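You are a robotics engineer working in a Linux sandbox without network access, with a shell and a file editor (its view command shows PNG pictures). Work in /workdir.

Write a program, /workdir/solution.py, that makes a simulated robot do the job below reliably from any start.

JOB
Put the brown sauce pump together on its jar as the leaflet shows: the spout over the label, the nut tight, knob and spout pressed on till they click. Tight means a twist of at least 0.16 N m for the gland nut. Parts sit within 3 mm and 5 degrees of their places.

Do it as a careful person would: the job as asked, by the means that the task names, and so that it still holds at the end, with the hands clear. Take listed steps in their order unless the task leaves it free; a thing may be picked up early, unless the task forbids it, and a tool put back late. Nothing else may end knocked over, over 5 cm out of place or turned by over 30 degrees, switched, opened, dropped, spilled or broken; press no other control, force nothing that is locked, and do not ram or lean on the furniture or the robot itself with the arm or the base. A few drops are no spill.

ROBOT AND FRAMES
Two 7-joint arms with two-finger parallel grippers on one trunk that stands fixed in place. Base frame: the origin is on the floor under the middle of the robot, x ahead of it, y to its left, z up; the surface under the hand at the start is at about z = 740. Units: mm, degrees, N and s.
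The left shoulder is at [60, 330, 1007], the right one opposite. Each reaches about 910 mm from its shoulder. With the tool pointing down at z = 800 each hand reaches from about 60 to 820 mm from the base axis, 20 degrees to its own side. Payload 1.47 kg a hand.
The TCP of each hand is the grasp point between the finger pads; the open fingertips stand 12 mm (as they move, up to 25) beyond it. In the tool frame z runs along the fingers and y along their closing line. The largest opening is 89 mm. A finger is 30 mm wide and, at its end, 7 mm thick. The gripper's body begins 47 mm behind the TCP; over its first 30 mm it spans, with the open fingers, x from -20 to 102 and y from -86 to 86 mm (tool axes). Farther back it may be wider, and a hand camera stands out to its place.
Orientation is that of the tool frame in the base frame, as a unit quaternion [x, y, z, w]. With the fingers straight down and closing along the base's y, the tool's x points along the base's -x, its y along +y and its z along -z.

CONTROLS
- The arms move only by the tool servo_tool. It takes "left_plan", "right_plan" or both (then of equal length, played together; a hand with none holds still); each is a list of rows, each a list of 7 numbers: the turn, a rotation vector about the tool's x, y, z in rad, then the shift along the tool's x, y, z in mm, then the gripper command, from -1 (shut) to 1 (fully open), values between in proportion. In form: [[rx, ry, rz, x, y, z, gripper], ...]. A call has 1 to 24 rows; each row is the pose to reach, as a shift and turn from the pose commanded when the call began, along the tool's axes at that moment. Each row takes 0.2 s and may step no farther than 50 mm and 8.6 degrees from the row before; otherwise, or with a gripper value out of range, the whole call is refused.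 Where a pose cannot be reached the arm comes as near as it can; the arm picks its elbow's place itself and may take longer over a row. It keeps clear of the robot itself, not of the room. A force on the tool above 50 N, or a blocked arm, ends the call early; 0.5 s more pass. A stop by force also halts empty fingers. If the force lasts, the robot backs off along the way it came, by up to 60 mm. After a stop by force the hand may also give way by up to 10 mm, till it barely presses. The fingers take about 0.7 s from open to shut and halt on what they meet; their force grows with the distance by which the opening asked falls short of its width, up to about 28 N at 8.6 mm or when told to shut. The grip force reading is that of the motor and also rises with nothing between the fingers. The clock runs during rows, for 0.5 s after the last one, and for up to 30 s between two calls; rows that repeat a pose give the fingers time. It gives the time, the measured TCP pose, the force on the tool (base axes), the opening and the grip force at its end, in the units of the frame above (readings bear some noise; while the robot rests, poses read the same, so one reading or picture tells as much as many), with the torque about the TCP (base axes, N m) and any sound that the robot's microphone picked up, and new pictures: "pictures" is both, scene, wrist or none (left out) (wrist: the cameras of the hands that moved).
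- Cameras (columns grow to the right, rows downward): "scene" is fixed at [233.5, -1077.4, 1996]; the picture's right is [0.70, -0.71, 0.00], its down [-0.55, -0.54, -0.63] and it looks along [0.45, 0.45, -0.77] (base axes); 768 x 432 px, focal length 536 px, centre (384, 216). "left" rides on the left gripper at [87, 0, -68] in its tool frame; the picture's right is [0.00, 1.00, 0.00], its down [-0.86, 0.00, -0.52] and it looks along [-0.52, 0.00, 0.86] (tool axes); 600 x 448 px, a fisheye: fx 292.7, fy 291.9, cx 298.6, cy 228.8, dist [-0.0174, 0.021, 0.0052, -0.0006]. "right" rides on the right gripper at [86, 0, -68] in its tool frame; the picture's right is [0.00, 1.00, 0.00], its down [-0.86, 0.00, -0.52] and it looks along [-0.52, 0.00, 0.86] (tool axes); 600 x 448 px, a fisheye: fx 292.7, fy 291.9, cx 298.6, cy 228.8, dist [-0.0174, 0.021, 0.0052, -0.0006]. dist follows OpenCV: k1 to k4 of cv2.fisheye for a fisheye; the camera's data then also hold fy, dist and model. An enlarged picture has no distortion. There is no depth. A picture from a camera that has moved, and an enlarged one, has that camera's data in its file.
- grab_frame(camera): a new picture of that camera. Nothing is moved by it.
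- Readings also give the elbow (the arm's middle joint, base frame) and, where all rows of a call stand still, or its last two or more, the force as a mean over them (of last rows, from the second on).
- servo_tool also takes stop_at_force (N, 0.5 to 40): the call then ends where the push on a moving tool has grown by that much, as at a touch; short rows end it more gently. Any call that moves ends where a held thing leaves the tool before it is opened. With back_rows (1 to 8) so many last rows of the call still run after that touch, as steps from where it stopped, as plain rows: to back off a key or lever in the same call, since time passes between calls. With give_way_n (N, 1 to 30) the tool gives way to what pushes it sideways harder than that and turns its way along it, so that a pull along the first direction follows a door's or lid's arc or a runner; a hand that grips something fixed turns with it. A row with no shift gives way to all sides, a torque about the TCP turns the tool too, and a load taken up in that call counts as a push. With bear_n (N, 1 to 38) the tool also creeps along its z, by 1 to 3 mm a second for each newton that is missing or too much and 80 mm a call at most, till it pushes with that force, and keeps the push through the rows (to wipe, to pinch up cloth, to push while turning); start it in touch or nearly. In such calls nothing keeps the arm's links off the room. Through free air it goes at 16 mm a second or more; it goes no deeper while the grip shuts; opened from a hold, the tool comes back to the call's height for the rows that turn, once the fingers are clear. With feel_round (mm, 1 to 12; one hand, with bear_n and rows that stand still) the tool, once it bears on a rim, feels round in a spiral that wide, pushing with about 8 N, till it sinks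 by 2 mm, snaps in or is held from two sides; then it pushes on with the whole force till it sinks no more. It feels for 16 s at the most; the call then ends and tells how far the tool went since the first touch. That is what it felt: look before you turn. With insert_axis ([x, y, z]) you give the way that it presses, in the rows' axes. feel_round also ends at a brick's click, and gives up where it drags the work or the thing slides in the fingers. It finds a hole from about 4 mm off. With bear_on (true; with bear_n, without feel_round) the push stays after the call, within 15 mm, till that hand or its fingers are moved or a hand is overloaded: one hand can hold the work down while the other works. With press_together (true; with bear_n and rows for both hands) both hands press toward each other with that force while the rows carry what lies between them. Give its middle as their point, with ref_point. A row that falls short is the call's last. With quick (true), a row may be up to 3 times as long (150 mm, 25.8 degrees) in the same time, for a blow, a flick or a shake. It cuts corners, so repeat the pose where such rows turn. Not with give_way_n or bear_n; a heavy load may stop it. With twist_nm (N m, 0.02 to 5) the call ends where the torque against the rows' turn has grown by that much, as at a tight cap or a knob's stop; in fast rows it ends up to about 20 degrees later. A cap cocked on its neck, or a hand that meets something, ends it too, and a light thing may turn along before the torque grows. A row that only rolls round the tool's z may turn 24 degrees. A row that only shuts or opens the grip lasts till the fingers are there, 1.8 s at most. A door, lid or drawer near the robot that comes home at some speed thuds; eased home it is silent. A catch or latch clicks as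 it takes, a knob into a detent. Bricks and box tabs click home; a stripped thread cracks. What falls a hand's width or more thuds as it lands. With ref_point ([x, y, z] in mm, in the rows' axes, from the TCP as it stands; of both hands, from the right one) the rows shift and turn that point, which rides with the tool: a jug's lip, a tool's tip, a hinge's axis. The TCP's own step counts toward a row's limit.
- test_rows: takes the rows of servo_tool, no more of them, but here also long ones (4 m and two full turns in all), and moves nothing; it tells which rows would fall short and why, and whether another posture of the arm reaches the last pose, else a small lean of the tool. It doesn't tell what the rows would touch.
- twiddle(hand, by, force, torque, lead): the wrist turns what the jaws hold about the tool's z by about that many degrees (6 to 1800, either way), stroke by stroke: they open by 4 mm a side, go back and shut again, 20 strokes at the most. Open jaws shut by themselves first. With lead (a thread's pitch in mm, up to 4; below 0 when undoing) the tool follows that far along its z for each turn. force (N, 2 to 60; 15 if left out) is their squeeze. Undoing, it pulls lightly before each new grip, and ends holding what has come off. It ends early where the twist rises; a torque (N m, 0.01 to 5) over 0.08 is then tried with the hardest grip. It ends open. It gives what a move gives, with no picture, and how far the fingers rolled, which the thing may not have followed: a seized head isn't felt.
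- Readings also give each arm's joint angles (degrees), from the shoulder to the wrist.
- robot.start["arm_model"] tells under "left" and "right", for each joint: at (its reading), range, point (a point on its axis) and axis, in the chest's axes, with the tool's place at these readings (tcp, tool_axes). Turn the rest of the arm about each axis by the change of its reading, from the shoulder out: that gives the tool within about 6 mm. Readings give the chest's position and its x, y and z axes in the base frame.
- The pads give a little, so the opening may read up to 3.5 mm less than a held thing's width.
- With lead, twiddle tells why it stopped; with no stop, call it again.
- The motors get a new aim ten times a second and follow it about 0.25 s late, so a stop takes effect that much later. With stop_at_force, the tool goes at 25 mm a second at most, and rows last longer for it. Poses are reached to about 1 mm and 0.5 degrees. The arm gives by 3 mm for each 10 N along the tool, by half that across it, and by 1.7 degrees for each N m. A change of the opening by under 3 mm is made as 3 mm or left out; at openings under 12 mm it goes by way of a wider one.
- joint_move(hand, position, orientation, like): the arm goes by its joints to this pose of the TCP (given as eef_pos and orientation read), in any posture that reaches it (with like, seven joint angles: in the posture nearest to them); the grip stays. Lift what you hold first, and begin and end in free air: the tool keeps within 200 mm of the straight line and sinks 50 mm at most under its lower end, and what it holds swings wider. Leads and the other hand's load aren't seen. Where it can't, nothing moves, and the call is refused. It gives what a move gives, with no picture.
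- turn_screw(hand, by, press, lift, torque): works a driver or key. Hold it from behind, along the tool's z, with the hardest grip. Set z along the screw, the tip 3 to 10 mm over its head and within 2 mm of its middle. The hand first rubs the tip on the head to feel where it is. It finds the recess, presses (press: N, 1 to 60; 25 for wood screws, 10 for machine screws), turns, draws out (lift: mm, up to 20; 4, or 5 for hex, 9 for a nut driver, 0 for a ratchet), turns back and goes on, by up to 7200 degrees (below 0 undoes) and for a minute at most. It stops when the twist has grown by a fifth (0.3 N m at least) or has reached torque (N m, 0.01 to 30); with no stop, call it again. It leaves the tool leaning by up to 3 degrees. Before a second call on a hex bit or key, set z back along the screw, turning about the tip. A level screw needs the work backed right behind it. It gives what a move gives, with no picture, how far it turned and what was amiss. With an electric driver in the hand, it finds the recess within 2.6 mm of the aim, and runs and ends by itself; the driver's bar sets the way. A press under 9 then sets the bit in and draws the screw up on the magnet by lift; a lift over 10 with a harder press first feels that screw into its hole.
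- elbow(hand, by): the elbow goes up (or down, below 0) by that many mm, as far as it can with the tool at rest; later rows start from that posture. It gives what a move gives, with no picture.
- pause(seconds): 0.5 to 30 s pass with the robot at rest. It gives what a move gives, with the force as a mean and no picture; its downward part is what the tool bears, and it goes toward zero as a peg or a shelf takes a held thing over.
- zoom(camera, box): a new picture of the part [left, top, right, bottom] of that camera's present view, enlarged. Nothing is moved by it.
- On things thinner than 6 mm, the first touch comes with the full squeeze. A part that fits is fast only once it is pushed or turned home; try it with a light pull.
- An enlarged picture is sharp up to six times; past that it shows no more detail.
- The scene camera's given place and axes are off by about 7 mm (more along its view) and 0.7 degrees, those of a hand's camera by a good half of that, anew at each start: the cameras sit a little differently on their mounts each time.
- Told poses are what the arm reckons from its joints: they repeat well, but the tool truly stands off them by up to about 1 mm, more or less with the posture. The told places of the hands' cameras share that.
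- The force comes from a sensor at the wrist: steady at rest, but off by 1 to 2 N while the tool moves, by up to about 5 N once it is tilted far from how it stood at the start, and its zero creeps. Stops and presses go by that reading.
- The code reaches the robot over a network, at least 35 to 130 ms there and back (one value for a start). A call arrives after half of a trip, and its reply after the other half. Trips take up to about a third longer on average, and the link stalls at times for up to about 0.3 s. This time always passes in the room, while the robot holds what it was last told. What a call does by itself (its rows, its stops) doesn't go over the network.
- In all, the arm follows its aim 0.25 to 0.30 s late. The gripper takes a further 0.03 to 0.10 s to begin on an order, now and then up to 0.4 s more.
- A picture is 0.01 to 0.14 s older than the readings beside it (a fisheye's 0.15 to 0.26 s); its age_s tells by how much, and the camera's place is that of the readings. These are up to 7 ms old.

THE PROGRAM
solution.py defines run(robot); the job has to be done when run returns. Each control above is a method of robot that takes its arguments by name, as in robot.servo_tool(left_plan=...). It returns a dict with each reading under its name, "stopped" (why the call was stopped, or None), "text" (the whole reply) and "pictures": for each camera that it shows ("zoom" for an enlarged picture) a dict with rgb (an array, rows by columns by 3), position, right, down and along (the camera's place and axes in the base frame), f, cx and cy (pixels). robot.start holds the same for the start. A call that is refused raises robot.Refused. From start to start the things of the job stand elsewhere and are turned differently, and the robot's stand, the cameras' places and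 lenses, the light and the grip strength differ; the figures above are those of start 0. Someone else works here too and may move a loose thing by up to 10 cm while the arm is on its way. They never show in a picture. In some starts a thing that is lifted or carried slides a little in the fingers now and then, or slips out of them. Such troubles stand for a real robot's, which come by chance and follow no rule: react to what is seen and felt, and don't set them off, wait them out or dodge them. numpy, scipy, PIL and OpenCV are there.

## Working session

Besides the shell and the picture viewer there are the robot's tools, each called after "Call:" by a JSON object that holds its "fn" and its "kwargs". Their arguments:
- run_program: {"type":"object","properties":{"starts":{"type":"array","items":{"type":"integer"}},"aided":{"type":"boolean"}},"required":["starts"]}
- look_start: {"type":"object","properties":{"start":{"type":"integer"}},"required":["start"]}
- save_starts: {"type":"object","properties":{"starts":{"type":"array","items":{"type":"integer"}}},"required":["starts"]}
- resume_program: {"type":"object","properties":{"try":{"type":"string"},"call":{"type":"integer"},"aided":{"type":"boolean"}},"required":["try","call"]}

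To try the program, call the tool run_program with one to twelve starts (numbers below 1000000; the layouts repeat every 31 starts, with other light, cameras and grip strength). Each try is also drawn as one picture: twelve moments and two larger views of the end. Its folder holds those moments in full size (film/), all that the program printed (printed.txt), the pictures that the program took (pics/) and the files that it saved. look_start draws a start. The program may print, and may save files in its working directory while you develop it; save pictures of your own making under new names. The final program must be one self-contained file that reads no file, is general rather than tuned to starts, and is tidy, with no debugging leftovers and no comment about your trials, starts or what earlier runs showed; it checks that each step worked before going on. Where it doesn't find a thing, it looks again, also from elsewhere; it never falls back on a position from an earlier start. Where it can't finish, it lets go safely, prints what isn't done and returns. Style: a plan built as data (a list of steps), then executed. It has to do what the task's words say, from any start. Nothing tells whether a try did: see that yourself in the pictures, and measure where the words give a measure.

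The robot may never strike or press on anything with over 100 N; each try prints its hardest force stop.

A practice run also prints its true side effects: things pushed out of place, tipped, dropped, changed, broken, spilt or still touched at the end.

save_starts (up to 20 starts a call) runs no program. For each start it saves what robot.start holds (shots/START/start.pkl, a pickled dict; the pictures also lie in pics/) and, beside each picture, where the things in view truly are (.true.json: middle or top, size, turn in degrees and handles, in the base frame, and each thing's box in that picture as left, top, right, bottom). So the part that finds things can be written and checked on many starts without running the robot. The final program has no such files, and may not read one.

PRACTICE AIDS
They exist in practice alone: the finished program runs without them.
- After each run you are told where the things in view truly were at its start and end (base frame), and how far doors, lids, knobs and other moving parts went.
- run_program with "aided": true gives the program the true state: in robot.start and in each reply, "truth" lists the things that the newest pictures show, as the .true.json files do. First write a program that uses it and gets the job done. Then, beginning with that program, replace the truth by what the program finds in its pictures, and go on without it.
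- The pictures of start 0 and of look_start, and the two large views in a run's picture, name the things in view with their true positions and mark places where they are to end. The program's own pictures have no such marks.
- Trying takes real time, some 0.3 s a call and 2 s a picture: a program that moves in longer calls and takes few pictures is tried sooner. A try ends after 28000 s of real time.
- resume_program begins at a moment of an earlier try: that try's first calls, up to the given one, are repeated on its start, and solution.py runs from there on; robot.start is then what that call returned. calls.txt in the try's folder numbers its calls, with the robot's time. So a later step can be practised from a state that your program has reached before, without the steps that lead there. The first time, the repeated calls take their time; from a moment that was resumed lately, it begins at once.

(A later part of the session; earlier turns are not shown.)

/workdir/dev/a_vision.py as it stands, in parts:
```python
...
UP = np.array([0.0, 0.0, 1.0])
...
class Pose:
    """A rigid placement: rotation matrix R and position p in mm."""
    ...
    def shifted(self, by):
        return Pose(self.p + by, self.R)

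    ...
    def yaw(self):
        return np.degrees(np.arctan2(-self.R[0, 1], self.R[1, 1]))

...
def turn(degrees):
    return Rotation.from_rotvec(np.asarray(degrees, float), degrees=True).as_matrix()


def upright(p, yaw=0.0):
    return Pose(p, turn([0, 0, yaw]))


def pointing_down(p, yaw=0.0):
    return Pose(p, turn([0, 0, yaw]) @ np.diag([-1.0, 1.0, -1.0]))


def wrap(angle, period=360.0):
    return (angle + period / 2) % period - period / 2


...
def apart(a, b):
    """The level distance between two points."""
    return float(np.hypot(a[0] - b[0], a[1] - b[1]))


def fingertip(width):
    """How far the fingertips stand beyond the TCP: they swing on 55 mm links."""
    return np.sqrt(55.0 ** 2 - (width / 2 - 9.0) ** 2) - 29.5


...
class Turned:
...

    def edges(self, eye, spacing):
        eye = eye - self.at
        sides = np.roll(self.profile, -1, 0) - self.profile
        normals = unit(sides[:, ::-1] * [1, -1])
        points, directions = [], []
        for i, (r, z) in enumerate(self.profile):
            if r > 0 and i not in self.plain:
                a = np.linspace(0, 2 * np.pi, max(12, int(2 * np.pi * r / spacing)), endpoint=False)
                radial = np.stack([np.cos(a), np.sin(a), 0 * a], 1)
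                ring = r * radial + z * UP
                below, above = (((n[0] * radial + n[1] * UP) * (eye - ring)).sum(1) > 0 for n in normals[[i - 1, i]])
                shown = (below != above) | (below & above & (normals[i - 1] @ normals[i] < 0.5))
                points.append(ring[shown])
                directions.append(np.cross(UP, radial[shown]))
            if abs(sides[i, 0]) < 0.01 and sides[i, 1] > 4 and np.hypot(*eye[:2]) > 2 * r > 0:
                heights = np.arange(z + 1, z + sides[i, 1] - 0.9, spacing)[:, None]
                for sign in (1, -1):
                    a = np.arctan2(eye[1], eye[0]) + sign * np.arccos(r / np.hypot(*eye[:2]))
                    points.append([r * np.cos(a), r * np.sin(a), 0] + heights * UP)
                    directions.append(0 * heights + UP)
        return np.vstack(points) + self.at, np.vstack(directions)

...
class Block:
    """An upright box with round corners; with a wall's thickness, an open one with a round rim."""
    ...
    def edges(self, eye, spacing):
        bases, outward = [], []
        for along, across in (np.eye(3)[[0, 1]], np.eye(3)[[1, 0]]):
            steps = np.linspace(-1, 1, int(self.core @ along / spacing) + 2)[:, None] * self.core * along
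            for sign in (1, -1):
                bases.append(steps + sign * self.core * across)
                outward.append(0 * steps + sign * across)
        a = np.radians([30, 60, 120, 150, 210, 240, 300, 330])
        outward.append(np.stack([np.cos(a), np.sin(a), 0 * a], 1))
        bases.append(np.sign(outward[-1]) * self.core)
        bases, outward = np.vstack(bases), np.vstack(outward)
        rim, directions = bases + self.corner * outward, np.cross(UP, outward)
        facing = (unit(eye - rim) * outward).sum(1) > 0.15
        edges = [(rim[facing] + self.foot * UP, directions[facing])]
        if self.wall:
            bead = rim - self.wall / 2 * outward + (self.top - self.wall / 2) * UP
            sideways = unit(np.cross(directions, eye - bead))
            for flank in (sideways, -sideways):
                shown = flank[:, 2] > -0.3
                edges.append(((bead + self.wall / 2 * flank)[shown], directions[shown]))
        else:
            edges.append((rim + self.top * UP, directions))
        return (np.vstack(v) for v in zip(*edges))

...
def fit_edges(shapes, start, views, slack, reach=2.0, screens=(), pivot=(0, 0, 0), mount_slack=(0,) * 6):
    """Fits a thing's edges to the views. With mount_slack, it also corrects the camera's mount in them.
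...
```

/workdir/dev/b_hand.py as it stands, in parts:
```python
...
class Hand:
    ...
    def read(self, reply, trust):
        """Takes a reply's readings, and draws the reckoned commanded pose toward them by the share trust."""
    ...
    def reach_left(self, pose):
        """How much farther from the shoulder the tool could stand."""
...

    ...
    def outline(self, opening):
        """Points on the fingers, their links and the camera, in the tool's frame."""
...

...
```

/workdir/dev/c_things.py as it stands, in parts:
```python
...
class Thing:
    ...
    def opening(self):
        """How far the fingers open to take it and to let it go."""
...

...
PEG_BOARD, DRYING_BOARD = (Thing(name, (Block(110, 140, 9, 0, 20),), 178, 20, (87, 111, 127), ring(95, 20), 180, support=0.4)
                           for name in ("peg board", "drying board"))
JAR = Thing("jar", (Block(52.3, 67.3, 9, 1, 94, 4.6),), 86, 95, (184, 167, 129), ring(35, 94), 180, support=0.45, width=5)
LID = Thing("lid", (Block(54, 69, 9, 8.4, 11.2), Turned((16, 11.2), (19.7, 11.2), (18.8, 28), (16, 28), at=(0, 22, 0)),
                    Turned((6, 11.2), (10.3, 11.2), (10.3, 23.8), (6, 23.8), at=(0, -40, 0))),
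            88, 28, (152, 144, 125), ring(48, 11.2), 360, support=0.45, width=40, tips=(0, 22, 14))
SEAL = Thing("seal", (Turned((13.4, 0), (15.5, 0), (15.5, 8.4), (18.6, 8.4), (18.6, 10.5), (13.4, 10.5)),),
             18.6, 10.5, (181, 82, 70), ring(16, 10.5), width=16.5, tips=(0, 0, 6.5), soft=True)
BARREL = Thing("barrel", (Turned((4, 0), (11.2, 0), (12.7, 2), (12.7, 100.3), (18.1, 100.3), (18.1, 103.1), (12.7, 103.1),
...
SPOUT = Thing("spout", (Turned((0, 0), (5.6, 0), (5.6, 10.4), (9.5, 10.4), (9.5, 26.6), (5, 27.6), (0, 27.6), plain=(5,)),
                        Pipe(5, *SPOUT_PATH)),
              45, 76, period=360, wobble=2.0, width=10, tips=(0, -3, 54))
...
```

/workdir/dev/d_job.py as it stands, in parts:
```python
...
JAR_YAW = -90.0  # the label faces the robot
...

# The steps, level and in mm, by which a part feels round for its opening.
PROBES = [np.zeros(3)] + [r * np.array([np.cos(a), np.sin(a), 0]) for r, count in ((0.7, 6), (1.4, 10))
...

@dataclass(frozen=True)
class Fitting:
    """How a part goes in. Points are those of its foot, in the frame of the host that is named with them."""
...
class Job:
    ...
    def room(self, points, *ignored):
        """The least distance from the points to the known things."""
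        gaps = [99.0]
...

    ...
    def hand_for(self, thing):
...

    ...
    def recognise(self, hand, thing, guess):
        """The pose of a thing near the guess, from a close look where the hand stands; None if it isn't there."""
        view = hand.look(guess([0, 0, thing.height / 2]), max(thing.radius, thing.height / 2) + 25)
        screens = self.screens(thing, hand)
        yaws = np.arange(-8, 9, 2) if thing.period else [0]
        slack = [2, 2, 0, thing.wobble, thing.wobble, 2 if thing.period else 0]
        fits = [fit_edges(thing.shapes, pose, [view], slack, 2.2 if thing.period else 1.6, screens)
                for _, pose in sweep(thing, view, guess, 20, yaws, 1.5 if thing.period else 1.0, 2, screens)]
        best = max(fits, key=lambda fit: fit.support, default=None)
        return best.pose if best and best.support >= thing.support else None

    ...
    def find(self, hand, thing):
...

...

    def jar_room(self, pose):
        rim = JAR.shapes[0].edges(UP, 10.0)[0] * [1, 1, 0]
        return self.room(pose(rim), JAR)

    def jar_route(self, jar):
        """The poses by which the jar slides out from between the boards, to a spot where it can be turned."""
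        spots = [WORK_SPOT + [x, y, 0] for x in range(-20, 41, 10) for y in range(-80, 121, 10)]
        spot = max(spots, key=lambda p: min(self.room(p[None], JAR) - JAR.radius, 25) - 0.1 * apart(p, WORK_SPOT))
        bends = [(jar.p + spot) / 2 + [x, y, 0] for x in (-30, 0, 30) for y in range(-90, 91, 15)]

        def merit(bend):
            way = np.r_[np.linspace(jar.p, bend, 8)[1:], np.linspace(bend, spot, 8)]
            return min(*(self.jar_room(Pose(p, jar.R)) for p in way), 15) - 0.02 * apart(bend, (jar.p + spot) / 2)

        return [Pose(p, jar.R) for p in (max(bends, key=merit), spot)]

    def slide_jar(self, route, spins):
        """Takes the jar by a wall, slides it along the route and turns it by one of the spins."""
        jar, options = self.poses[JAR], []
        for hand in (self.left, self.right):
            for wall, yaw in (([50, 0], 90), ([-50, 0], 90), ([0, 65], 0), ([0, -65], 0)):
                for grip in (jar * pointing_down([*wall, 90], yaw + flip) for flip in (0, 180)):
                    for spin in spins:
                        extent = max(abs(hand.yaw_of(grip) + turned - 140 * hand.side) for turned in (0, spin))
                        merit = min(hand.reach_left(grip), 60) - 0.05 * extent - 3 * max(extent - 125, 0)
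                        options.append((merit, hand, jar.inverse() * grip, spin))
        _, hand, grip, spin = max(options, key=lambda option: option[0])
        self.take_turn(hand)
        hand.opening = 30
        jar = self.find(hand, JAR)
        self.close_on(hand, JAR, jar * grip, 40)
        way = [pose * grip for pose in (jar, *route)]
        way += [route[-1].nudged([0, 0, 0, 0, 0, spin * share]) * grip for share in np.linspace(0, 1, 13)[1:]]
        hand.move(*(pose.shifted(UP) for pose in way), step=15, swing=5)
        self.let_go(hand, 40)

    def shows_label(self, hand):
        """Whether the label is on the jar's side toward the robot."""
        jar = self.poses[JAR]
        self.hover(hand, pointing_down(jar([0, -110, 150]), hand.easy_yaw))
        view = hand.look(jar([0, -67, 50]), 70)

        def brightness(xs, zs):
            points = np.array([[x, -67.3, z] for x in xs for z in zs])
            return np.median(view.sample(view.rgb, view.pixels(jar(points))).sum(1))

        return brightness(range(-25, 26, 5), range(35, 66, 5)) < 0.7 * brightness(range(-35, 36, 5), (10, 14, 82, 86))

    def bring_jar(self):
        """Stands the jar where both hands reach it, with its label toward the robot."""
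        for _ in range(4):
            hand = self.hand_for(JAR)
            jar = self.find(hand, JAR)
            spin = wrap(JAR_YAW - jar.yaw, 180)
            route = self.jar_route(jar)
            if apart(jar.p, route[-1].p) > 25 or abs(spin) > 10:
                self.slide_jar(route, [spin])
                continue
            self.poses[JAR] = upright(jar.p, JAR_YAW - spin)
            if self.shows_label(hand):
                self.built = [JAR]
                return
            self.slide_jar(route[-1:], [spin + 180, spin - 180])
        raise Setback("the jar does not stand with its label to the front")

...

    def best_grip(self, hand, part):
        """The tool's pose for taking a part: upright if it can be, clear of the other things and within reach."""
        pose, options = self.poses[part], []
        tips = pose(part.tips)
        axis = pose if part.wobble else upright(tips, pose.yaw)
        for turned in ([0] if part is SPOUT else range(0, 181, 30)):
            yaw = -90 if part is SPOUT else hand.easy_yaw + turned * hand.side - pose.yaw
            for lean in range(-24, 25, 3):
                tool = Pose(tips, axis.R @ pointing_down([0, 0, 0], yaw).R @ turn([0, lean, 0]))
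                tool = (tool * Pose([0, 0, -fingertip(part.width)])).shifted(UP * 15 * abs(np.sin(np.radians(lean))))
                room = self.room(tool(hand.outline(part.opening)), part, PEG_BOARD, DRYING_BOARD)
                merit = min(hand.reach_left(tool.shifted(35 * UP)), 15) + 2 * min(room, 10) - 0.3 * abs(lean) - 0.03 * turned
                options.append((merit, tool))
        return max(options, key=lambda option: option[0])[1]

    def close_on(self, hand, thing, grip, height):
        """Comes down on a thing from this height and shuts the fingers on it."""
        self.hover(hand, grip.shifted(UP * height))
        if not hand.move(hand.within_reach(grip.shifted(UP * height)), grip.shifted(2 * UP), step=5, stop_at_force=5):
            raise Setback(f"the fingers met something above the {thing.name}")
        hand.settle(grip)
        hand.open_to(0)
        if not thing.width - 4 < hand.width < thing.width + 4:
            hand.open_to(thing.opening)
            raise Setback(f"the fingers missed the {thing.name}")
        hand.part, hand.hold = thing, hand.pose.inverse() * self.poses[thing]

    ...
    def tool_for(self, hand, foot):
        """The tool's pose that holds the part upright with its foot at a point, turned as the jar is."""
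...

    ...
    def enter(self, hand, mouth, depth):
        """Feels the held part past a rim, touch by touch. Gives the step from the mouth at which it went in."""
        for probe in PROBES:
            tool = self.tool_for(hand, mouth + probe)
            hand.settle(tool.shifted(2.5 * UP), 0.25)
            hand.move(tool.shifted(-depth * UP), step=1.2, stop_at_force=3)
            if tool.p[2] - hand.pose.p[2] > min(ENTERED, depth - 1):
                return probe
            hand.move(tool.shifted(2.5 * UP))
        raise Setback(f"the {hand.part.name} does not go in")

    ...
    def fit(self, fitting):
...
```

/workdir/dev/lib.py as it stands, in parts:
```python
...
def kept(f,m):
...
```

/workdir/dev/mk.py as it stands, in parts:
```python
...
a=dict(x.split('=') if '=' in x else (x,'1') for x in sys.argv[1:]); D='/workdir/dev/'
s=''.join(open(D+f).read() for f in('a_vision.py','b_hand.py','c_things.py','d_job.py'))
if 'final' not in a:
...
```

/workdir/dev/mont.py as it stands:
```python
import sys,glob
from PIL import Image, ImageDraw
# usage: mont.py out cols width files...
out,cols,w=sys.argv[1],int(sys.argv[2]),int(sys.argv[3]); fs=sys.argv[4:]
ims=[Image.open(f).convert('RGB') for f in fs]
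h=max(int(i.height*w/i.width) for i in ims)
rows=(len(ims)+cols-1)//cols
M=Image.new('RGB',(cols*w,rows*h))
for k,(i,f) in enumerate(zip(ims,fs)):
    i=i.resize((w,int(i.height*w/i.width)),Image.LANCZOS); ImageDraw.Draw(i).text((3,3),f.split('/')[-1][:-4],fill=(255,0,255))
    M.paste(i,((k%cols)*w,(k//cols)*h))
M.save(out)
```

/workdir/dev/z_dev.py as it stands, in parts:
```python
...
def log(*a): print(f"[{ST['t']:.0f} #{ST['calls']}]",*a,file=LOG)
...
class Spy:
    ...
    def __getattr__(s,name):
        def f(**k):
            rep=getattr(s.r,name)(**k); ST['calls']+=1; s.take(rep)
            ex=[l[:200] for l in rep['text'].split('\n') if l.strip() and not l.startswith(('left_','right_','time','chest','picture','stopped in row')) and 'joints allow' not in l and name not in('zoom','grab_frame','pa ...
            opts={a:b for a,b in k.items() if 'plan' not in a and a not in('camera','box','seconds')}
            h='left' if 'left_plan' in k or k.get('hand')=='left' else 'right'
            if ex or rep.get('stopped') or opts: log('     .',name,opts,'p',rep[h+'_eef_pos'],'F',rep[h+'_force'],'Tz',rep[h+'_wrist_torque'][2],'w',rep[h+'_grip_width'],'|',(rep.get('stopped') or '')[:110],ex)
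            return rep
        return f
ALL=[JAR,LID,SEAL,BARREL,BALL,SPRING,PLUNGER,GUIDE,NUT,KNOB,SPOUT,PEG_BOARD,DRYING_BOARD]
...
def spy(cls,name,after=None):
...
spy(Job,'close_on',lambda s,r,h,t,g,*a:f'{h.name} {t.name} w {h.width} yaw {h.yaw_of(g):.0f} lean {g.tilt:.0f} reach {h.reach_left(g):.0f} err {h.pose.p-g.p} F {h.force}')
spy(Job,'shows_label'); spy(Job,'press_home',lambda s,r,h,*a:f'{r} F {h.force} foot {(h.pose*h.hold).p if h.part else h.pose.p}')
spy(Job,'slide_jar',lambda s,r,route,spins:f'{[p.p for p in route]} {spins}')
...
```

```bash
cd /workdir; cat > dev/t5b.py <<'EOF'
exec(open('/workdir/dev/t5.py').read().split('def ev')[0])
def ev(p,show=False):
    sh=(Block(p[0],p[1],p[2],1,p[3],p[4]),); fs=[fit_edges(sh,P,[v],[2,2,1,0,0,2],2.2,sc) for v,P,sc in data]
    if show:
        for f,(v,P,sc) in zip(fs,data): print('%.2f'%f.support,f.count,(f.pose.p-P.p),'%.1f'%wrap(f.pose.yaw-P.yaw), v.tool.yaw.round())
    return np.mean([f.support for f in fs]),np.sqrt(np.mean([apart(f.pose.p,P.p)**2 for f,(v,P,sc) in zip(fs,data)]))
for p in ([52.5,67.5,9,95,5],[52.5,67.5,8,95,5],[52.5,67.5,9,95,4.5],[52.2,67.5,9,95,4.8],[52.5,67.8,9,95,4.8]): print(p,ev(p))
ev([52.5,67.5,8.5,95,4.8],True)
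EOF
python3 dev/t5b.py; grep -n "peg\|drying" /dev/null; python3 - <<'EOF'
import pickle,numpy as np
st=pickle.load(open('/workdir/runs/020_start0/state03.pkl','rb')); print([m['p'].round(1) for m in st['mounts']])
print([m['p'].round(1) for m in pickle.load(open('/workdir/runs/019_start0/cal.pkl','rb'))])
EOF
```

```text
[52.5, 67.5, 9, 95, 5] (np.float64(0.7745010297027423), np.float64(0.77272405504821))
[52.5, 67.5, 8, 95, 5] (np.float64(0.7849848260353959), np.float64(0.775487483206502))
[52.5, 67.5, 9, 95, 4.5] (np.float64(0.7918837859161703), np.float64(0.9459816520441462))
[52.2, 67.5, 9, 95, 4.8] (np.float64(0.7402156786954368), np.float64(0.8358856471988224))
[52.5, 67.8, 9, 95, 4.8] (np.float64(0.7747446427168921), np.float64(0.9938156762534445))
0.83 227 [ 0.56  0.26 -0.34] -0.1 20.0
0.86 211 [ 0.42  0.4  -0.29] -0.0 20.0
0.85 227 [-0.27  0.24  0.55] -0.0 -20.0
0.83 211 [-0.25  0.26  0.76] 0.0 -20.0
0.64 210 [-0.61 -0.25  0.57] 0.7 -20.0
0.75 219 [ 0.93 -0.11 -0.35] 0.1 20.0
0.83 212 [-1.18 -0.35  0.58] 0.8 -20.0
0.91 211 [ 0.33 -0.38 -0.91] 0.2 20.0
0.89 212 [-0.49 -0.07  0.68] 0.6 -20.0
0.88 162 [ 0.4  -0.45 -1.54] -0.2 23.0
0.90 142 [ 0.48 -0.09 -1.26] -0.1 22.0
0.87 227 [ 0.69  0.42 -0.67] -0.1 20.0
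0.73 222 [ 1.19  0.03 -0.24] 0.1 20.0
0.63 223 [ 0.82  0.27 -1.21] 0.6 20.0
0.69 189 [ 0.87  0.98 -0.76] -0.4 20.0
0.74 227 [ 0.73  0.67 -1.5 ] -0.6 20.0
0.88 196 [-0.64  0.78 -3.33] 0.5 20.0
[array([ 90.2,  -2.9, -68.5]), array([ 93. ,   2. , -70.7])]
[array([ 89.9,  -3. , -68.4]), array([ 93.4,   1.9, -70.4])]
```

```bash
cd /workdir; python3 - <<'EOF'
def sub(f,*pairs):
    s=open(f).read()
    for a,b in zip(pairs[::2],pairs[1::2]):
        assert s.count(a)==1,(s.count(a),a); s=s.replace(a,b)
    open(f,'w').write(s)
open('dev/ed.py','w').write('''def sub(f,*pairs):
    f='/workdir/dev/'+f; s=open(f).read()
    for a,b in zip(pairs[::2],pairs[1::2]):
        assert s.count(a)==1,(s.count(a),a); s=s.replace(a,b)
    open(f,'w').write(s)
def between(f,a,b,new):
    f='/workdir/dev/'+f; s=open(f).read(); assert s.count(a)==1,(s.count(a),a)
    i=s.index(a); j=s.index(b,i); open(f,'w').write(s[:i]+new+s[j:])
''')
sub('dev/c_things.py',"Block(52.3, 67.3, 9, 1, 94, 4.6)","Block(52.5, 67.5, 8.5, 1, 95, 4.8)")
s=open('dev/d_job.py').read()
a=s.index("# The steps, level"); b=s.index("@dataclass(frozen=True)\nclass Fitting")
s=s[:a]+'''# The offsets by which a part feels round for its opening. The aim is least sure along the camera's view, which is x.
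PROBES = sorted((np.array([0.6 * (i + j % 2 / 2), 0.52 * j, 0]) for i in range(-4, 5) for j in range(-3, 4)),
                key=lambda offset: np.hypot(offset[0], 1.6 * offset[1]))[:25]


'''+s[b:]
open('dev/d_job.py','w').write(s)
sub('dev/d_job.py',
'''            jar = self.find(hand, JAR)
            spin = wrap(JAR_YAW - jar.yaw, 180)
            route''','''            jar = self.find(hand, JAR)
            spin = wrap(JAR_YAW - jar.yaw, 180)
            jar = self.poses[JAR] = upright(jar.p, JAR_YAW - spin)
            route''',
'''            self.poses[JAR] = upright(jar.p, JAR_YAW - spin)
            if self.shows''','''            if self.shows''',
'''        for _ in range(4):
            hand = self.hand_for(JAR)
''','''        for _ in range(4):
            hand = self.hand_for(JAR)
            hand.opening = hand.FULL_OPENING
''',
"slack = [2, 2, 0, thing.wobble, thing.wobble, 2 if thing.period else 0]","slack = [2, 2, 1 if thing.radius > 50 else 0, thing.wobble, thing.wobble, 2 if thing.period else 0]",
'''        for probe in PROBES:
            tool = self.tool_for(hand, mouth + probe)''','''        for offset in PROBES:
            probe = turn([0, 0, hand.aim.yaw]) @ offset * (2 if hand.part is LID else 1)
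            tool = self.tool_for(hand, mouth + probe)''',
"jar([0, -110, 150])","jar([0, -95, 160])")
sub('dev/z_dev.py',"if ex or rep.get('stopped') or opts:","if ex or (rep.get('stopped') and 'stop_at_force' not in opts) or (opts and 'stop_at_force' not in opts):",
"            return rep\n        return f","            elif rep.get('stopped'): log('     . touch',rep[h+'_eef_pos'],'F',rep[h+'_force'],'' if 'as much as was asked' in rep['stopped'] else rep['stopped'])\n            return rep\n        return f")
EOF
python3 dev/mk.py attempts=2
```

```text
(no output)
```

Call:
{"fn": "run_program", "kwargs": {"starts": [0], "aided": true}}

```text
start 0: the program crashed; ended at 73 s after 54 calls; force stops 0; side effects: none; picture: runs/021_start0/film.png
truly, at the start (base frame, mm): brown sauce jar middle [571.0, 136.0, 787.0], turned 135.0 degrees; sauce pump lid middle [647.0, 371.0, 774.0], turned -92.0 degrees; barrel seal middle [467.0, -86.0, 765.0], turned -76.0 degrees; pump barrel middle [448.0, 404.0, 797.0], turned 165.0 degrees; valve ball middle [511.0, 345.0, 774.0], turned -92.0 degrees; pump spring middle [594.0, -183.0, 790.0], turned -76.0 degrees; pump plunger middle [682.0, -162.0, 795.0], turned -76.0 degrees; rod guide middle [484.0, -154.0, 768.0], turned -76.0 degrees; gland nut middle [545.0, -87.0, 780.0], turned -76.0 degrees; plunger knob middle [505.0, -219.0, 774.0], turned -76.0 degrees; pump spout middle [630.0, -61.0, 784.0], turned -76.0 degrees; blue peg board middle [581.0, -130.0, 761.0], turned -76.0 degrees; blue drying board middle [602.0, 392.0, 754.0], turned -92.0 degrees
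truly, at the end (base frame, mm): brown sauce jar middle [571.0, 136.0, 787.0], turned 135.0 degrees; sauce pump lid middle [647.0, 371.0, 774.0], turned -92.0 degrees; barrel seal middle [467.0, -86.0, 765.0], turned -76.0 degrees; pump barrel middle [448.0, 404.0, 797.0], turned 165.0 degrees; valve ball middle [511.0, 345.0, 774.0], turned -92.0 degrees; pump spring middle [594.0, -183.0, 790.0], turned -76.0 degrees; pump plunger middle [682.0, -162.0, 795.0], turned -76.0 degrees; rod guide middle [484.0, -154.0, 768.0], turned -76.0 degrees; gland nut middle [545.0, -87.0, 780.0], turned -76.0 degrees; plunger knob middle [505.0, -219.0, 774.0], turned -76.0 degrees; pump spout middle [630.0, -61.0, 784.0], turned -76.0 degrees; blue drying board middle [602.0, 392.0, 754.0], turned -92.0 degrees; sauce pump leaflet middle [891.0, 83.0, 873.0], turned -81.0 degrees; blue peg board middle [581.0, -130.0, 761.0], turned -76.0 degrees
Traceback (most recent call last):
  File "solution.py", line 1180, in run
    _run(robot)
    ~~~~^^^^^^^
  File "solution.py", line 1058, in run
    action(job, *arguments)
    ~~~~~~^^^^^^^^^^^^^^^^^
  File "solution.py", line 1165, in wrapped
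    try: action(job,*a)
         ~~~~~~^^^^^^^^
  File "solution.py", line 823, in bring_jar
    route = self.jar_route(jar)
  File "solution.py", line 781, in jar_route
    return [Pose(p, jar.R) for p in (max(bends, key=merit), spot)]
                                     ~~~^^^^^^^^^^^^^^^^^^
  File "solution.py", line 779, in merit
    return min(*(self.jar_room(Pose(p, jar.R)) for p in way), 15) - 0.02 * apart(bend, (jar.p + spot) / 2)
           ~~~^^^^^^^^^^^^^^^^^^^^^^^^^^^^^^^^^^^^^^^^^^^^^^^^^^^
  File "solution.py", line 779, in <genexpr>
    return min(*(self.jar_room(Pose(p, jar.R)) for p in way), 15) - 0.02 * apart(bend, (jar.p + spot) / 2)
                 ~~~~~~~~~~~~~^^^^^^^^^^^^^^^^
  File "solution.py", line 768, in jar_room
    rim = JAR.shapes[0].edges(UP, 10.0)[0] * [1, 1, 0]
          ~~~~~~~~~~~~~~~~~~~~~~~~~~~~~^^^
TypeError: 'generator' object is not subscriptable
```

```bash
cd /workdir/dev; python3 - <<'EOF'
from ed import *
sub('a_vision.py','''    def edges(self, eye, spacing):
        bases, outward = [], []''','''    def outline(self, spacing):
        """Points round the box at height 0, and the outward direction at each."""
        bases, outward = [], []''',
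'''        bases, outward = np.vstack(bases), np.vstack(outward)
        rim, directions = bases + self.corner * outward, np.cross(UP, outward)
''','''        return np.vstack(bases) + self.corner * np.vstack(outward), np.vstack(outward)

    def edges(self, eye, spacing):
        rim, outward = self.outline(spacing)
        directions = np.cross(UP, outward)
''')
between('d_job.py','    def jar_room','    def jar_route','')
sub('d_job.py',"min(*(self.jar_room(Pose(p, jar.R)) for p in way), 15)","min(self.room((way[:, None] + rim).reshape(-1, 3), JAR), 15)",
'''        spots = [WORK''','''        rim = JAR.shapes[0].outline(10.0)[0] @ jar.R.T
        spots = [WORK''')
EOF
python3 mk.py attempts=2; rm -rf /workdir/runs/021_start0
```

```text
(no output)
```

Call:
{"fn": "run_program", "kwargs": {"starts": [0], "aided": true}}

```text
start 0: the program ran to its end; ended at 212 s after 152 calls; force stops 0; side effects: none; picture: runs/022_start0/film.png
truly, at the start (base frame, mm): brown sauce jar middle [571.0, 136.0, 787.0], turned 135.0 degrees; sauce pump lid middle [647.0, 371.0, 774.0], turned -92.0 degrees; barrel seal middle [467.0, -86.0, 765.0], turned -76.0 degrees; pump barrel middle [448.0, 404.0, 797.0], turned 165.0 degrees; valve ball middle [511.0, 345.0, 774.0], turned -92.0 degrees; pump spring middle [594.0, -183.0, 790.0], turned -76.0 degrees; pump plunger middle [682.0, -162.0, 795.0], turned -76.0 degrees; rod guide middle [484.0, -154.0, 768.0], turned -76.0 degrees; gland nut middle [545.0, -87.0, 780.0], turned -76.0 degrees; plunger knob middle [505.0, -219.0, 774.0], turned -76.0 degrees; pump spout middle [630.0, -61.0, 784.0], turned -76.0 degrees; blue peg board middle [581.0, -130.0, 761.0], turned -76.0 degrees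; blue drying board middle [602.0, 392.0, 754.0], turned -92.0 degrees
truly, at the end (base frame, mm): brown sauce jar middle [396.0, 34.0, 787.0], turned -90.0 degrees; sauce pump lid middle [396.0, 34.0, 841.0], turned -90.0 degrees; barrel seal middle [464.0, -91.0, 765.0], turned -69.0 degrees; pump barrel middle [448.0, 404.0, 797.0], turned 165.0 degrees; valve ball middle [511.0, 345.0, 774.0], turned -92.0 degrees; pump spring middle [594.0, -183.0, 790.0], turned -76.0 degrees; pump plunger middle [682.0, -161.0, 795.0], turned -76.0 degrees; rod guide middle [484.0, -153.0, 768.0], turned -76.0 degrees; gland nut middle [545.0, -87.0, 780.0], turned -76.0 degrees; plunger knob middle [505.0, -218.0, 774.0], turned -76.0 degrees; pump spout middle [630.0, -61.0, 784.0], turned -76.0 degrees; blue peg board middle [581.0, -129.0, 761.0], turned -76.0 degrees; blue drying board middle [602.0, 392.0, 754.0], turned -92.0 degrees; sauce pump leaflet middle [891.0, 83.0, 873.0], turned -81.0 degrees
put the seal in the neck: the fingers missed the seal
put the seal in the neck: the fingers missed the seal
Not done: put the seal in the neck; hang the barrel in the seal; drop the ball in the barrel; put the spring in the barrel; stand the plunger on the spring; slide the guide down the rod; set the nut on the neck; tighten the nut; press the knob on; press the spout in; take the hands away
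```

```bash
cd /workdir/runs/022_start0; grep -A60 "== lay the lid" log.txt | cut -c1-210; grep -i "seal" ../00[789]_start0/printed.txt ../010_start0/printed.txt | cut -c1-200 | head -20;  python3 ../../dev/mont.py /tmp/m.png 2 480 v*seal*.jpg
```

```text
[140 #91] == lay the lid on the jar
[148 #95]    v10 recognise lid sup 0.78 n 485 p [646.9 371.2 760. ] yaw -92.1 d [-0.6  0.1  0. ] [ 0.   0.  -1.1] TRUE [647.0, 371.0] z[760.0, 788.0] yaw -92.0 tilt 0
[148 #95]    v10 recognise lid sup 0.33 n 486 p [646.9 368.4 759.6] yaw -95.8 d [ 0.8  1.8 -0.4] [0.  0.  3.2] TRUE [647.0, 371.0] z[760.0, 788.0] yaw -92.0 tilt 0
[159 #105]    close_on left lid w 39.6 yaw 20 lean 0 reach 110 err [-0.1  0.2  0.1] F [-0.5  0.6  0.4]
[165 #109]    v11 see_held lid sup 0.83 n 423 p [19.5  7.9 39.6] yaw 111.8 d [-0.5 -0.1  1. ] [-0.  -2.5 -0.5] TRUE [395.0, 145.0] z[875.0, 911.0] yaw -90.0 tilt 3
[165 #109]    v11 see_held lid sup 0.84 n 424 p [19.3  7.9 39.9] yaw 111.9 d [-0.7 -0.1  1.3] [-0.  -2.5 -0.4] TRUE [395.0, 145.0] z[875.0, 911.0] yaw -90.0 tilt 3
[165 #109]    v11 see_held lid sup 0.84 n 424 p [19.3  7.9 39.9] yaw 111.9 d [-0.7 -0.1 -2.7] [-0.  -2.6 -0.4] TRUE [395.0, 145.0] z[875.0, 911.0] yaw -90.0 tilt 3
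[165 #109]    v11 see_held lid sup 0.39 n 421 p [20.4  7.5 44. ] yaw 112.4 d [ 0.4 -0.5 -2.7] [0.  1.2 0.1] TRUE [395.0, 145.0] z[875.0, 911.0] yaw -90.0 tilt 3
[167 #111]    v12 recognise jar sup 0.94 n 147 p [396.5  34.8 739.6] yaw -90.8 d [ 0.8  0.2 -0.5] [ 0.   0.  -0.5] TRUE [396.0, 34.0] z[740.0, 835.0] yaw -90.0 tilt 0
[167 #111]    v12 recognise jar sup 0.93 n 139 p [396.6  39.  739.6] yaw -90.8 d [-0.7 -0.1 -0.5] [0.  0.  1.5] TRUE [396.0, 34.0] z[740.0, 835.0] yaw -90.0 tilt 0
[176 #120]    enter probe [0. 0. 0.] mouth [396.5  34.8 834.6] foot [396.4  34.5 827.8] F [ 0.3  0.1 -0.8]
[178 #121]      . touch [419.5, 34.4, 866.0] F [-0.2, -0.1, -1.8] 
[178 #121]    let_go foot [396.5  34.2 827.5] F [-0.2 -0.1 -1.8]
[182 #126]    v13 confirm lid sup 0.76 n 482 p [396.8  34.5 826.9] yaw -90.6 d [ 0.3 -0.3  0.2] [0.  0.  0.2] TRUE [396.0, 34.0] z[827.0, 855.0] yaw -90.0 tilt 0
[182 #127]   WORLD lid [647.0, 371.0] z[760.0, 788.0] yaw -92.0 tilt 0 -> [396.0, 34.0] z[827.0, 855.0] yaw -90.0 tilt 0
[182 #127] == put the seal in the neck
[190 #131]    v14 recognise seal sup 1.00 n 196 p [467.  -86.1 760. ] yaw -75.0 d [ 0.1 -0.1  0. ] [0. 0. 0.] TRUE [467.0, -86.0] z[760.0, 771.0] yaw -76.0 tilt 0
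[197 #136] !! SETBACK the fingers missed the seal
[197 #137] == put the seal in the neck
[200 #140]    v15 recognise seal sup 1.00 n 196 p [466.9 -85.3 760. ] yaw -75.0 d [-0.1 -0.2  0. ] [0. 0. 0.] TRUE [467.0, -85.0] z[760.0, 771.0] yaw -76.0 tilt 0
[212 #151] !! SETBACK the fingers missed the seal
[212 #152]   WORLD seal [467.0, -85.0] z[760.0, 771.0] yaw -76.0 tilt 0 -> [464.0, -91.0] z[760.0, 771.0] yaw -69.0 tilt 0
[212 #152] END
../009_start0/printed.txt:   fit seal pick [467.8  -86.59 760.  ] yaw -76.0 tilt 0.0 sup 1.00 n 200 d [ 0.8  -0.59  0.  ]
../009_start0/printed.txt:[80] grip seal: p [468.1 -87.9 795.2] F [-1.9 -3.2 12.9] T [-0.08  0.14 -0.01] w 0.0 22.3 | None []
../009_start0/printed.txt:[97] seal down: p [372.7  60.  888.4] F [0.4 0.3 0.2] T [-0.07  0.07  0.01] w 0.0 20.7 | None []
../009_start0/printed.txt:   fit seal  [372.53  60.71 847.81] yaw 0.0 tilt 3.7 sup 0.54 n 210 d [-0.33 -0.42 -4.02]
../009_start0/printed.txt:{'name': 'barrel seal', 'centre': [469.0, -84.0, 765.0], 'size': [37.0, 37.0, 11.0], 'yaw': -76.0, 'tilt': 0, 'foot_top_z': [760.0, 771.0]}
../010_start0/printed.txt:   fit seal  [467.95 -86.84 760.  ] yaw -76.0 tilt 0.0 sup 1.00 n 202 d [ 0.95 -0.84  0.  ]
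../010_start0/printed.txt:[84] seal: p [468.2 -86.3 792.3] F [0.1 0.5 1.7] T [ 0.   -0.01  0.01] w 16.4 27.8 | None []
../010_start0/printed.txt:   TRUE seal {'centre': [471.0, 154.0, 863.0], 'size': [37.0, 37.0, 11.0], 'yaw': -75.0, 'tilt': 0, 'foot_top_z': [857.0, 869.0]}
../010_start0/printed.txt:[101] seal down: p [472.3 154.1 881.4] F [0.3 0.2 0.3] T [-0.05  0.04  0.  ] w 16.4 27.9 | None []
../010_start0/printed.txt:   TRUE seal {'centre': [471.0, 155.0, 854.0], 'size': [37.0, 37.0, 11.0], 'yaw': -75.0, 'tilt': 0, 'foot_top_z': [849.0, 860.0]}
../010_start0/printed.txt:   TRUE seal {'centre': [472.0, 155.0, 853.0], 'size': [37.0, 37.0, 11.0], 'yaw': -75.0, 'tilt': 0, 'foot_top_z': [847.0, 858.0]}
../010_start0/printed.txt:   TRUE seal {'centre': [472.0, 155.0, 853.0], 'size': [37.0, 37.0, 11.0], 'yaw': -75.0, 'tilt': 0, 'foot_top_z': [847.0, 858.0]}
../010_start0/printed.txt:   TRUE seal {'centre': [471.0, 154.0, 853.0], 'size': [37.0, 37.0, 11.0], 'yaw': -75.0, 'tilt': 0, 'foot_top_z': [847.0, 858.0]}
../010_start0/printed.txt:   TRUE seal {'centre': [471.0, 154.0, 852.0], 'size': [37.0, 37.0, 11.0], 'yaw': -75.0, 'tilt': 0, 'foot_top_z': [847.0, 858.0]}
../010_start0/printed.txt:   fit seal  [471.88 153.94 847.45] yaw -0.0 tilt 0.9 sup 0.98 n 209 d [-0.37  0.15  0.13]
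../010_start0/printed.txt:   TRUE seal {'centre': [471.0, 154.0, 852.0], 'size': [37.0, 37.0, 11.0], 'yaw': -75.0, 'tilt': 0, 'foot_top_z': [847.0, 858.0]}
```

View /tmp/m.png

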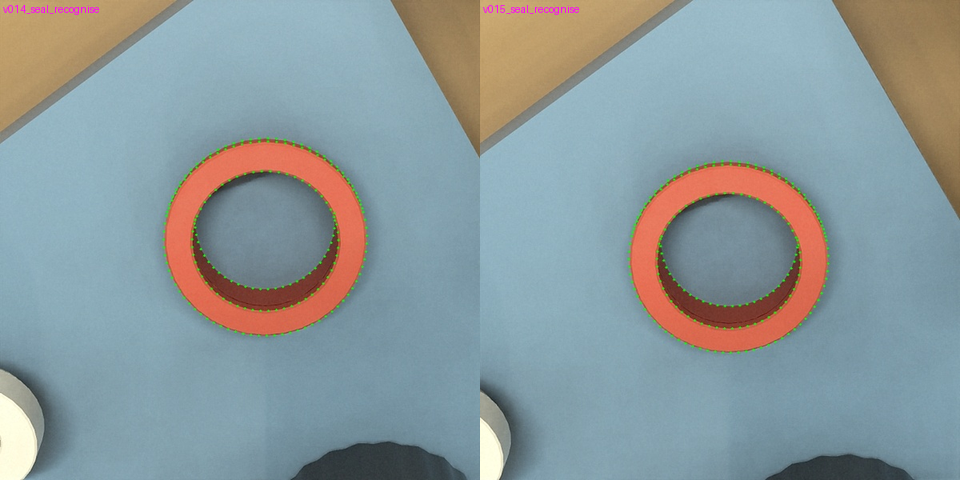

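```bash
cd /workdir/dev; python3 - <<'EOF'
from ed import *
sub('d_job.py',"best = max(fits, key=lambda fit: fit.support, default=None)","best = max(fits, key=lambda fit: fit.support - 0.02 * min(apart(fit.pose.p, guess.p), 5), default=None)")
sub('z_dev.py',"spy(Job,'shows_label')","spy(Hand,'open_to',lambda s,r,w:f'{w:.0f} -> w {s.width} sq {s.squeeze} p {s.pose.p} F {s.force}')\nspy(Job,'shows_label')")
EOF
python3 mk.py attempts=2 resume=/workdir/runs/022_start0/state04.pkl; grep -n "_left.png\|grab" ../runs/022_start0/calls.txt | head -12
```

```text
resume at call 127
3:3 3.2 s grab_frame
6:6 6.3 s grab_frame
7:7 13.1 s grab_frame
27:27 35.6 s grab_frame
48:48 62.2 s grab_frame
91:91 140.0 s grab_frame
127:127 182.5 s grab_frame
137:137 197.2 s grab_frame
152:152 212.4 s grab_frame
```

Call:
{"fn": "resume_program", "kwargs": {"try": "022_start0", "call": 127, "aided": true}}

```text
start 0: the program ran to its end; ended at 208 s after 22 calls; force stops 0; side effects: none; picture: runs/023_start0/film.png
truly, at the start (base frame, mm): brown sauce jar middle [571.0, 136.0, 787.0], turned 135.0 degrees; sauce pump lid middle [647.0, 371.0, 774.0], turned -92.0 degrees; barrel seal middle [467.0, -86.0, 765.0], turned -76.0 degrees; pump barrel middle [448.0, 404.0, 797.0], turned 165.0 degrees; valve ball middle [511.0, 345.0, 774.0], turned -92.0 degrees; pump spring middle [594.0, -183.0, 790.0], turned -76.0 degrees; pump plunger middle [682.0, -162.0, 795.0], turned -76.0 degrees; rod guide middle [484.0, -154.0, 768.0], turned -76.0 degrees; gland nut middle [545.0, -87.0, 780.0], turned -76.0 degrees; plunger knob middle [505.0, -219.0, 774.0], turned -76.0 degrees; pump spout middle [630.0, -61.0, 784.0], turned -76.0 degrees; blue peg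 board middle [581.0, -130.0, 761.0], turned -76.0 degrees; blue drying board middle [602.0, 392.0, 754.0], turned -92.0 degrees
truly, at the end (base frame, mm): brown sauce jar middle [396.0, 34.0, 787.0], turned -90.0 degrees; sauce pump lid middle [396.0, 34.0, 841.0], turned -90.0 degrees; barrel seal middle [466.0, -86.0, 765.0], turned -74.0 degrees; pump barrel middle [448.0, 404.0, 797.0], turned 165.0 degrees; valve ball middle [511.0, 345.0, 774.0], turned -92.0 degrees; pump spring middle [594.0, -183.0, 790.0], turned -76.0 degrees; pump plunger middle [682.0, -161.0, 795.0], turned -76.0 degrees; rod guide middle [484.0, -153.0, 768.0], turned -76.0 degrees; gland nut middle [545.0, -87.0, 780.0], turned -76.0 degrees; plunger knob middle [505.0, -218.0, 774.0], turned -76.0 degrees; pump spout middle [630.0, -61.0, 784.0], turned -76.0 degrees; blue peg board middle [581.0, -129.0, 761.0], turned -76.0 degrees; blue drying board middle [602.0, 392.0, 754.0], turned -92.0 degrees; sauce pump leaflet middle [891.0, 83.0, 873.0], turned -81.0 degrees
put the seal in the neck: the fingers missed the seal
put the seal in the neck: the seal has slipped out of the fingers
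Not done: put the seal in the neck; hang the barrel in the seal; drop the ball in the barrel; put the spring in the barrel; stand the plunger on the spring; slide the guide down the rod; set the nut on the neck; tighten the nut; press the knob on; press the spout in; take the hands away
```

```bash
cd /workdir/runs/023_start0; cut -c1-210 log.txt; grep -h "seal" ../01[0-3]_start0/printed.txt | grep " w " | cut -c1-160
```

```text
[182 #0] == put the seal in the neck
[190 #4]    v1 recognise seal sup 1.00 n 195 p [467.  -85.9 760. ] yaw -75.0 d [0. 0. 0.] [0. 0. 0.] TRUE [467.0, -86.0] z[760.0, 771.0] yaw -76.0 tilt 0
[190 #4]    v1 recognise seal sup 0.45 n 196 p [466.7 -84.5 760. ] yaw -75.0 d [ 0.7 -1.5  0. ] [0. 0. 0.] TRUE [467.0, -86.0] z[760.0, 771.0] yaw -76.0 tilt 0
[196 #8]    open_to 0 -> w 0.0 sq 22.4 p [470.6 -87.1 796.1] F [ 0.4 -2.   6.2]
[197 #9]    open_to 53 -> w 53.6 sq 0.1 p [470.7 -87.  796. ] F [-0.3  0.1 -0.3]
[197 #9] !! SETBACK the fingers missed the seal
[197 #10] == put the seal in the neck
[200 #13]    v2 recognise seal sup 1.00 n 196 p [466.2 -85.6 760. ] yaw -75.0 d [0.2 0.3 0. ] [0. 0. 0.] TRUE [466.0, -86.0] z[760.0, 771.0] yaw -73.0 tilt 0
[200 #13]    v2 recognise seal sup 0.54 n 195 p [466.4 -84.5 760. ] yaw -75.0 d [-0.6 -1.6  0. ] [0. 0. 0.] TRUE [466.0, -86.0] z[760.0, 771.0] yaw -73.0 tilt 0
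[207 #18]    open_to 0 -> w 16.4 sq 28.3 p [468.8 -86.8 794.6] F [-0.7 -0.2  4.7]
[207 #18]    close_on right seal w 16.4 yaw -20 lean 6 reach 228 err [ 0.1 -0.3  1.2] F [-0.7 -0.2  4.7]
[208 #19]      . servo_tool {} p [469.2, -86.6, 811.4] F [0.1, 0.5, 0.1] Tz 0.01 w 0.0 | stopped in row 3 (right hand): the held thing left the tool; the commanded pose is now the measured one []
[208 #19] !! SETBACK the seal has slipped out of the fingers
[208 #20] END
[84] seal: p [468.2 -86.3 792.3] F [0.1 0.5 1.7] T [ 0.   -0.01  0.01] w 16.4 27.8 | None []
[101] seal down: p [472.3 154.1 881.4] F [0.3 0.2 0.3] T [-0.05  0.04  0.  ] w 16.4 27.9 | None []
[82] seal: p [467.7 -86.7 791.9] F [0.1 0.1 0.6] T [-0.08  0.06  0.  ] w 16.4 28.3 |  []
[98] seal down: p [399.1  30.  881.8] F [ 0.4 -0.1 -0.2] T [-0.02  0.02  0.01] w 16.4 27.3 |  []
```

```bash
cd /workdir/dev; python3 - <<'EOF'
from ed import *
between('d_job.py',"    def best_grip","    def close_on",'''    def best_grip(self, hand, part):
        """The tool's pose for taking a part: clear of the other things, and leaning only as far as the reach asks for."""
        pose, options = self.poses[part], []
        tips = pose(part.tips)
        axis = pose.R if part.wobble else turn([0, 0, pose.yaw])
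        for turned in ([0] if part is SPOUT else range(0, 181, 20)):
            yaw = -90 if part is SPOUT else hand.easy_yaw + turned * hand.side - pose.yaw
            for lean in sorted(range(-27, 28, 3), key=abs):
                tool = Pose(tips, axis @ pointing_down([0, 0, 0], yaw).R @ turn([0, lean, 0]))
                tool = (tool * Pose([0, 0, -fingertip(part.width)])).shifted(UP * 15 * abs(np.sin(np.radians(lean))))
                reach = hand.reach_left(tool.shifted(35 * UP))
                room = self.room(tool(hand.outline(part.opening)), part, PEG_BOARD, DRYING_BOARD)
                options.append((3 * min(reach, 12) + 2 * min(room, 10) - 0.3 * abs(lean) - 0.03 * turned, tool))
                if reach > 12:
                    break
        return max(options, key=lambda option: option[0])[1]

''')
sub('c_things.py',"tips=(0, 0, 6.5), soft","tips=(0, 0, 6), soft")
EOF
python3 mk.py attempts=2 resume=/workdir/runs/022_start0/state04.pkl
```

```text
resume at call 127
```

Call:
{"fn": "resume_program", "kwargs": {"try": "022_start0", "call": 127, "aided": true}}

```text
start 0: the program ran to its end; ended at 742 s after 429 calls; force stops 0; side effects: none; picture: runs/024_start0/film.png
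truly, at the start (base frame, mm): brown sauce jar middle [571.0, 136.0, 787.0], turned 135.0 degrees; sauce pump lid middle [647.0, 371.0, 774.0], turned -92.0 degrees; barrel seal middle [467.0, -86.0, 765.0], turned -76.0 degrees; pump barrel middle [448.0, 404.0, 797.0], turned 165.0 degrees; valve ball middle [511.0, 345.0, 774.0], turned -92.0 degrees; pump spring middle [594.0, -183.0, 790.0], turned -76.0 degrees; pump plunger middle [682.0, -162.0, 795.0], turned -76.0 degrees; rod guide middle [484.0, -154.0, 768.0], turned -76.0 degrees; gland nut middle [545.0, -87.0, 780.0], turned -76.0 degrees; plunger knob middle [505.0, -219.0, 774.0], turned -76.0 degrees; pump spout middle [630.0, -61.0, 784.0], turned -76.0 degrees; blue peg board middle [581.0, -130.0, 761.0], turned -76.0 degrees; blue drying board middle [602.0, 392.0, 754.0], turned -92.0 degrees
truly, at the end (base frame, mm): brown sauce jar middle [396.0, 34.0, 787.0], turned -90.0 degrees; sauce pump lid middle [396.0, 35.0, 841.0], turned -90.0 degrees; barrel seal middle [418.0, 36.0, 852.0], turned -71.0 degrees; pump barrel middle [418.0, 36.0, 815.0], turned 165.0 degrees; valve ball middle [418.0, 36.0, 770.0], turned -62.0 degrees; pump spring middle [418.0, 36.0, 794.0], turned -78.0 degrees; pump plunger middle [418.0, 36.0, 873.0], turned -76.0 degrees; rod guide middle [418.0, 36.0, 874.0], turned -77.0 degrees; gland nut middle [418.0, 35.0, 867.0], turned -71.0 degrees; plunger knob middle [418.0, 36.0, 925.0], turned -77.0 degrees; pump spout middle [324.0, 35.0, 878.0], turned -90.0 degrees; blue drying board middle [602.0, 392.0, 754.0], turned -92.0 degrees; blue peg board middle [581.0, -130.0, 761.0], turned -76.0 degrees
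The pump is put together.
```

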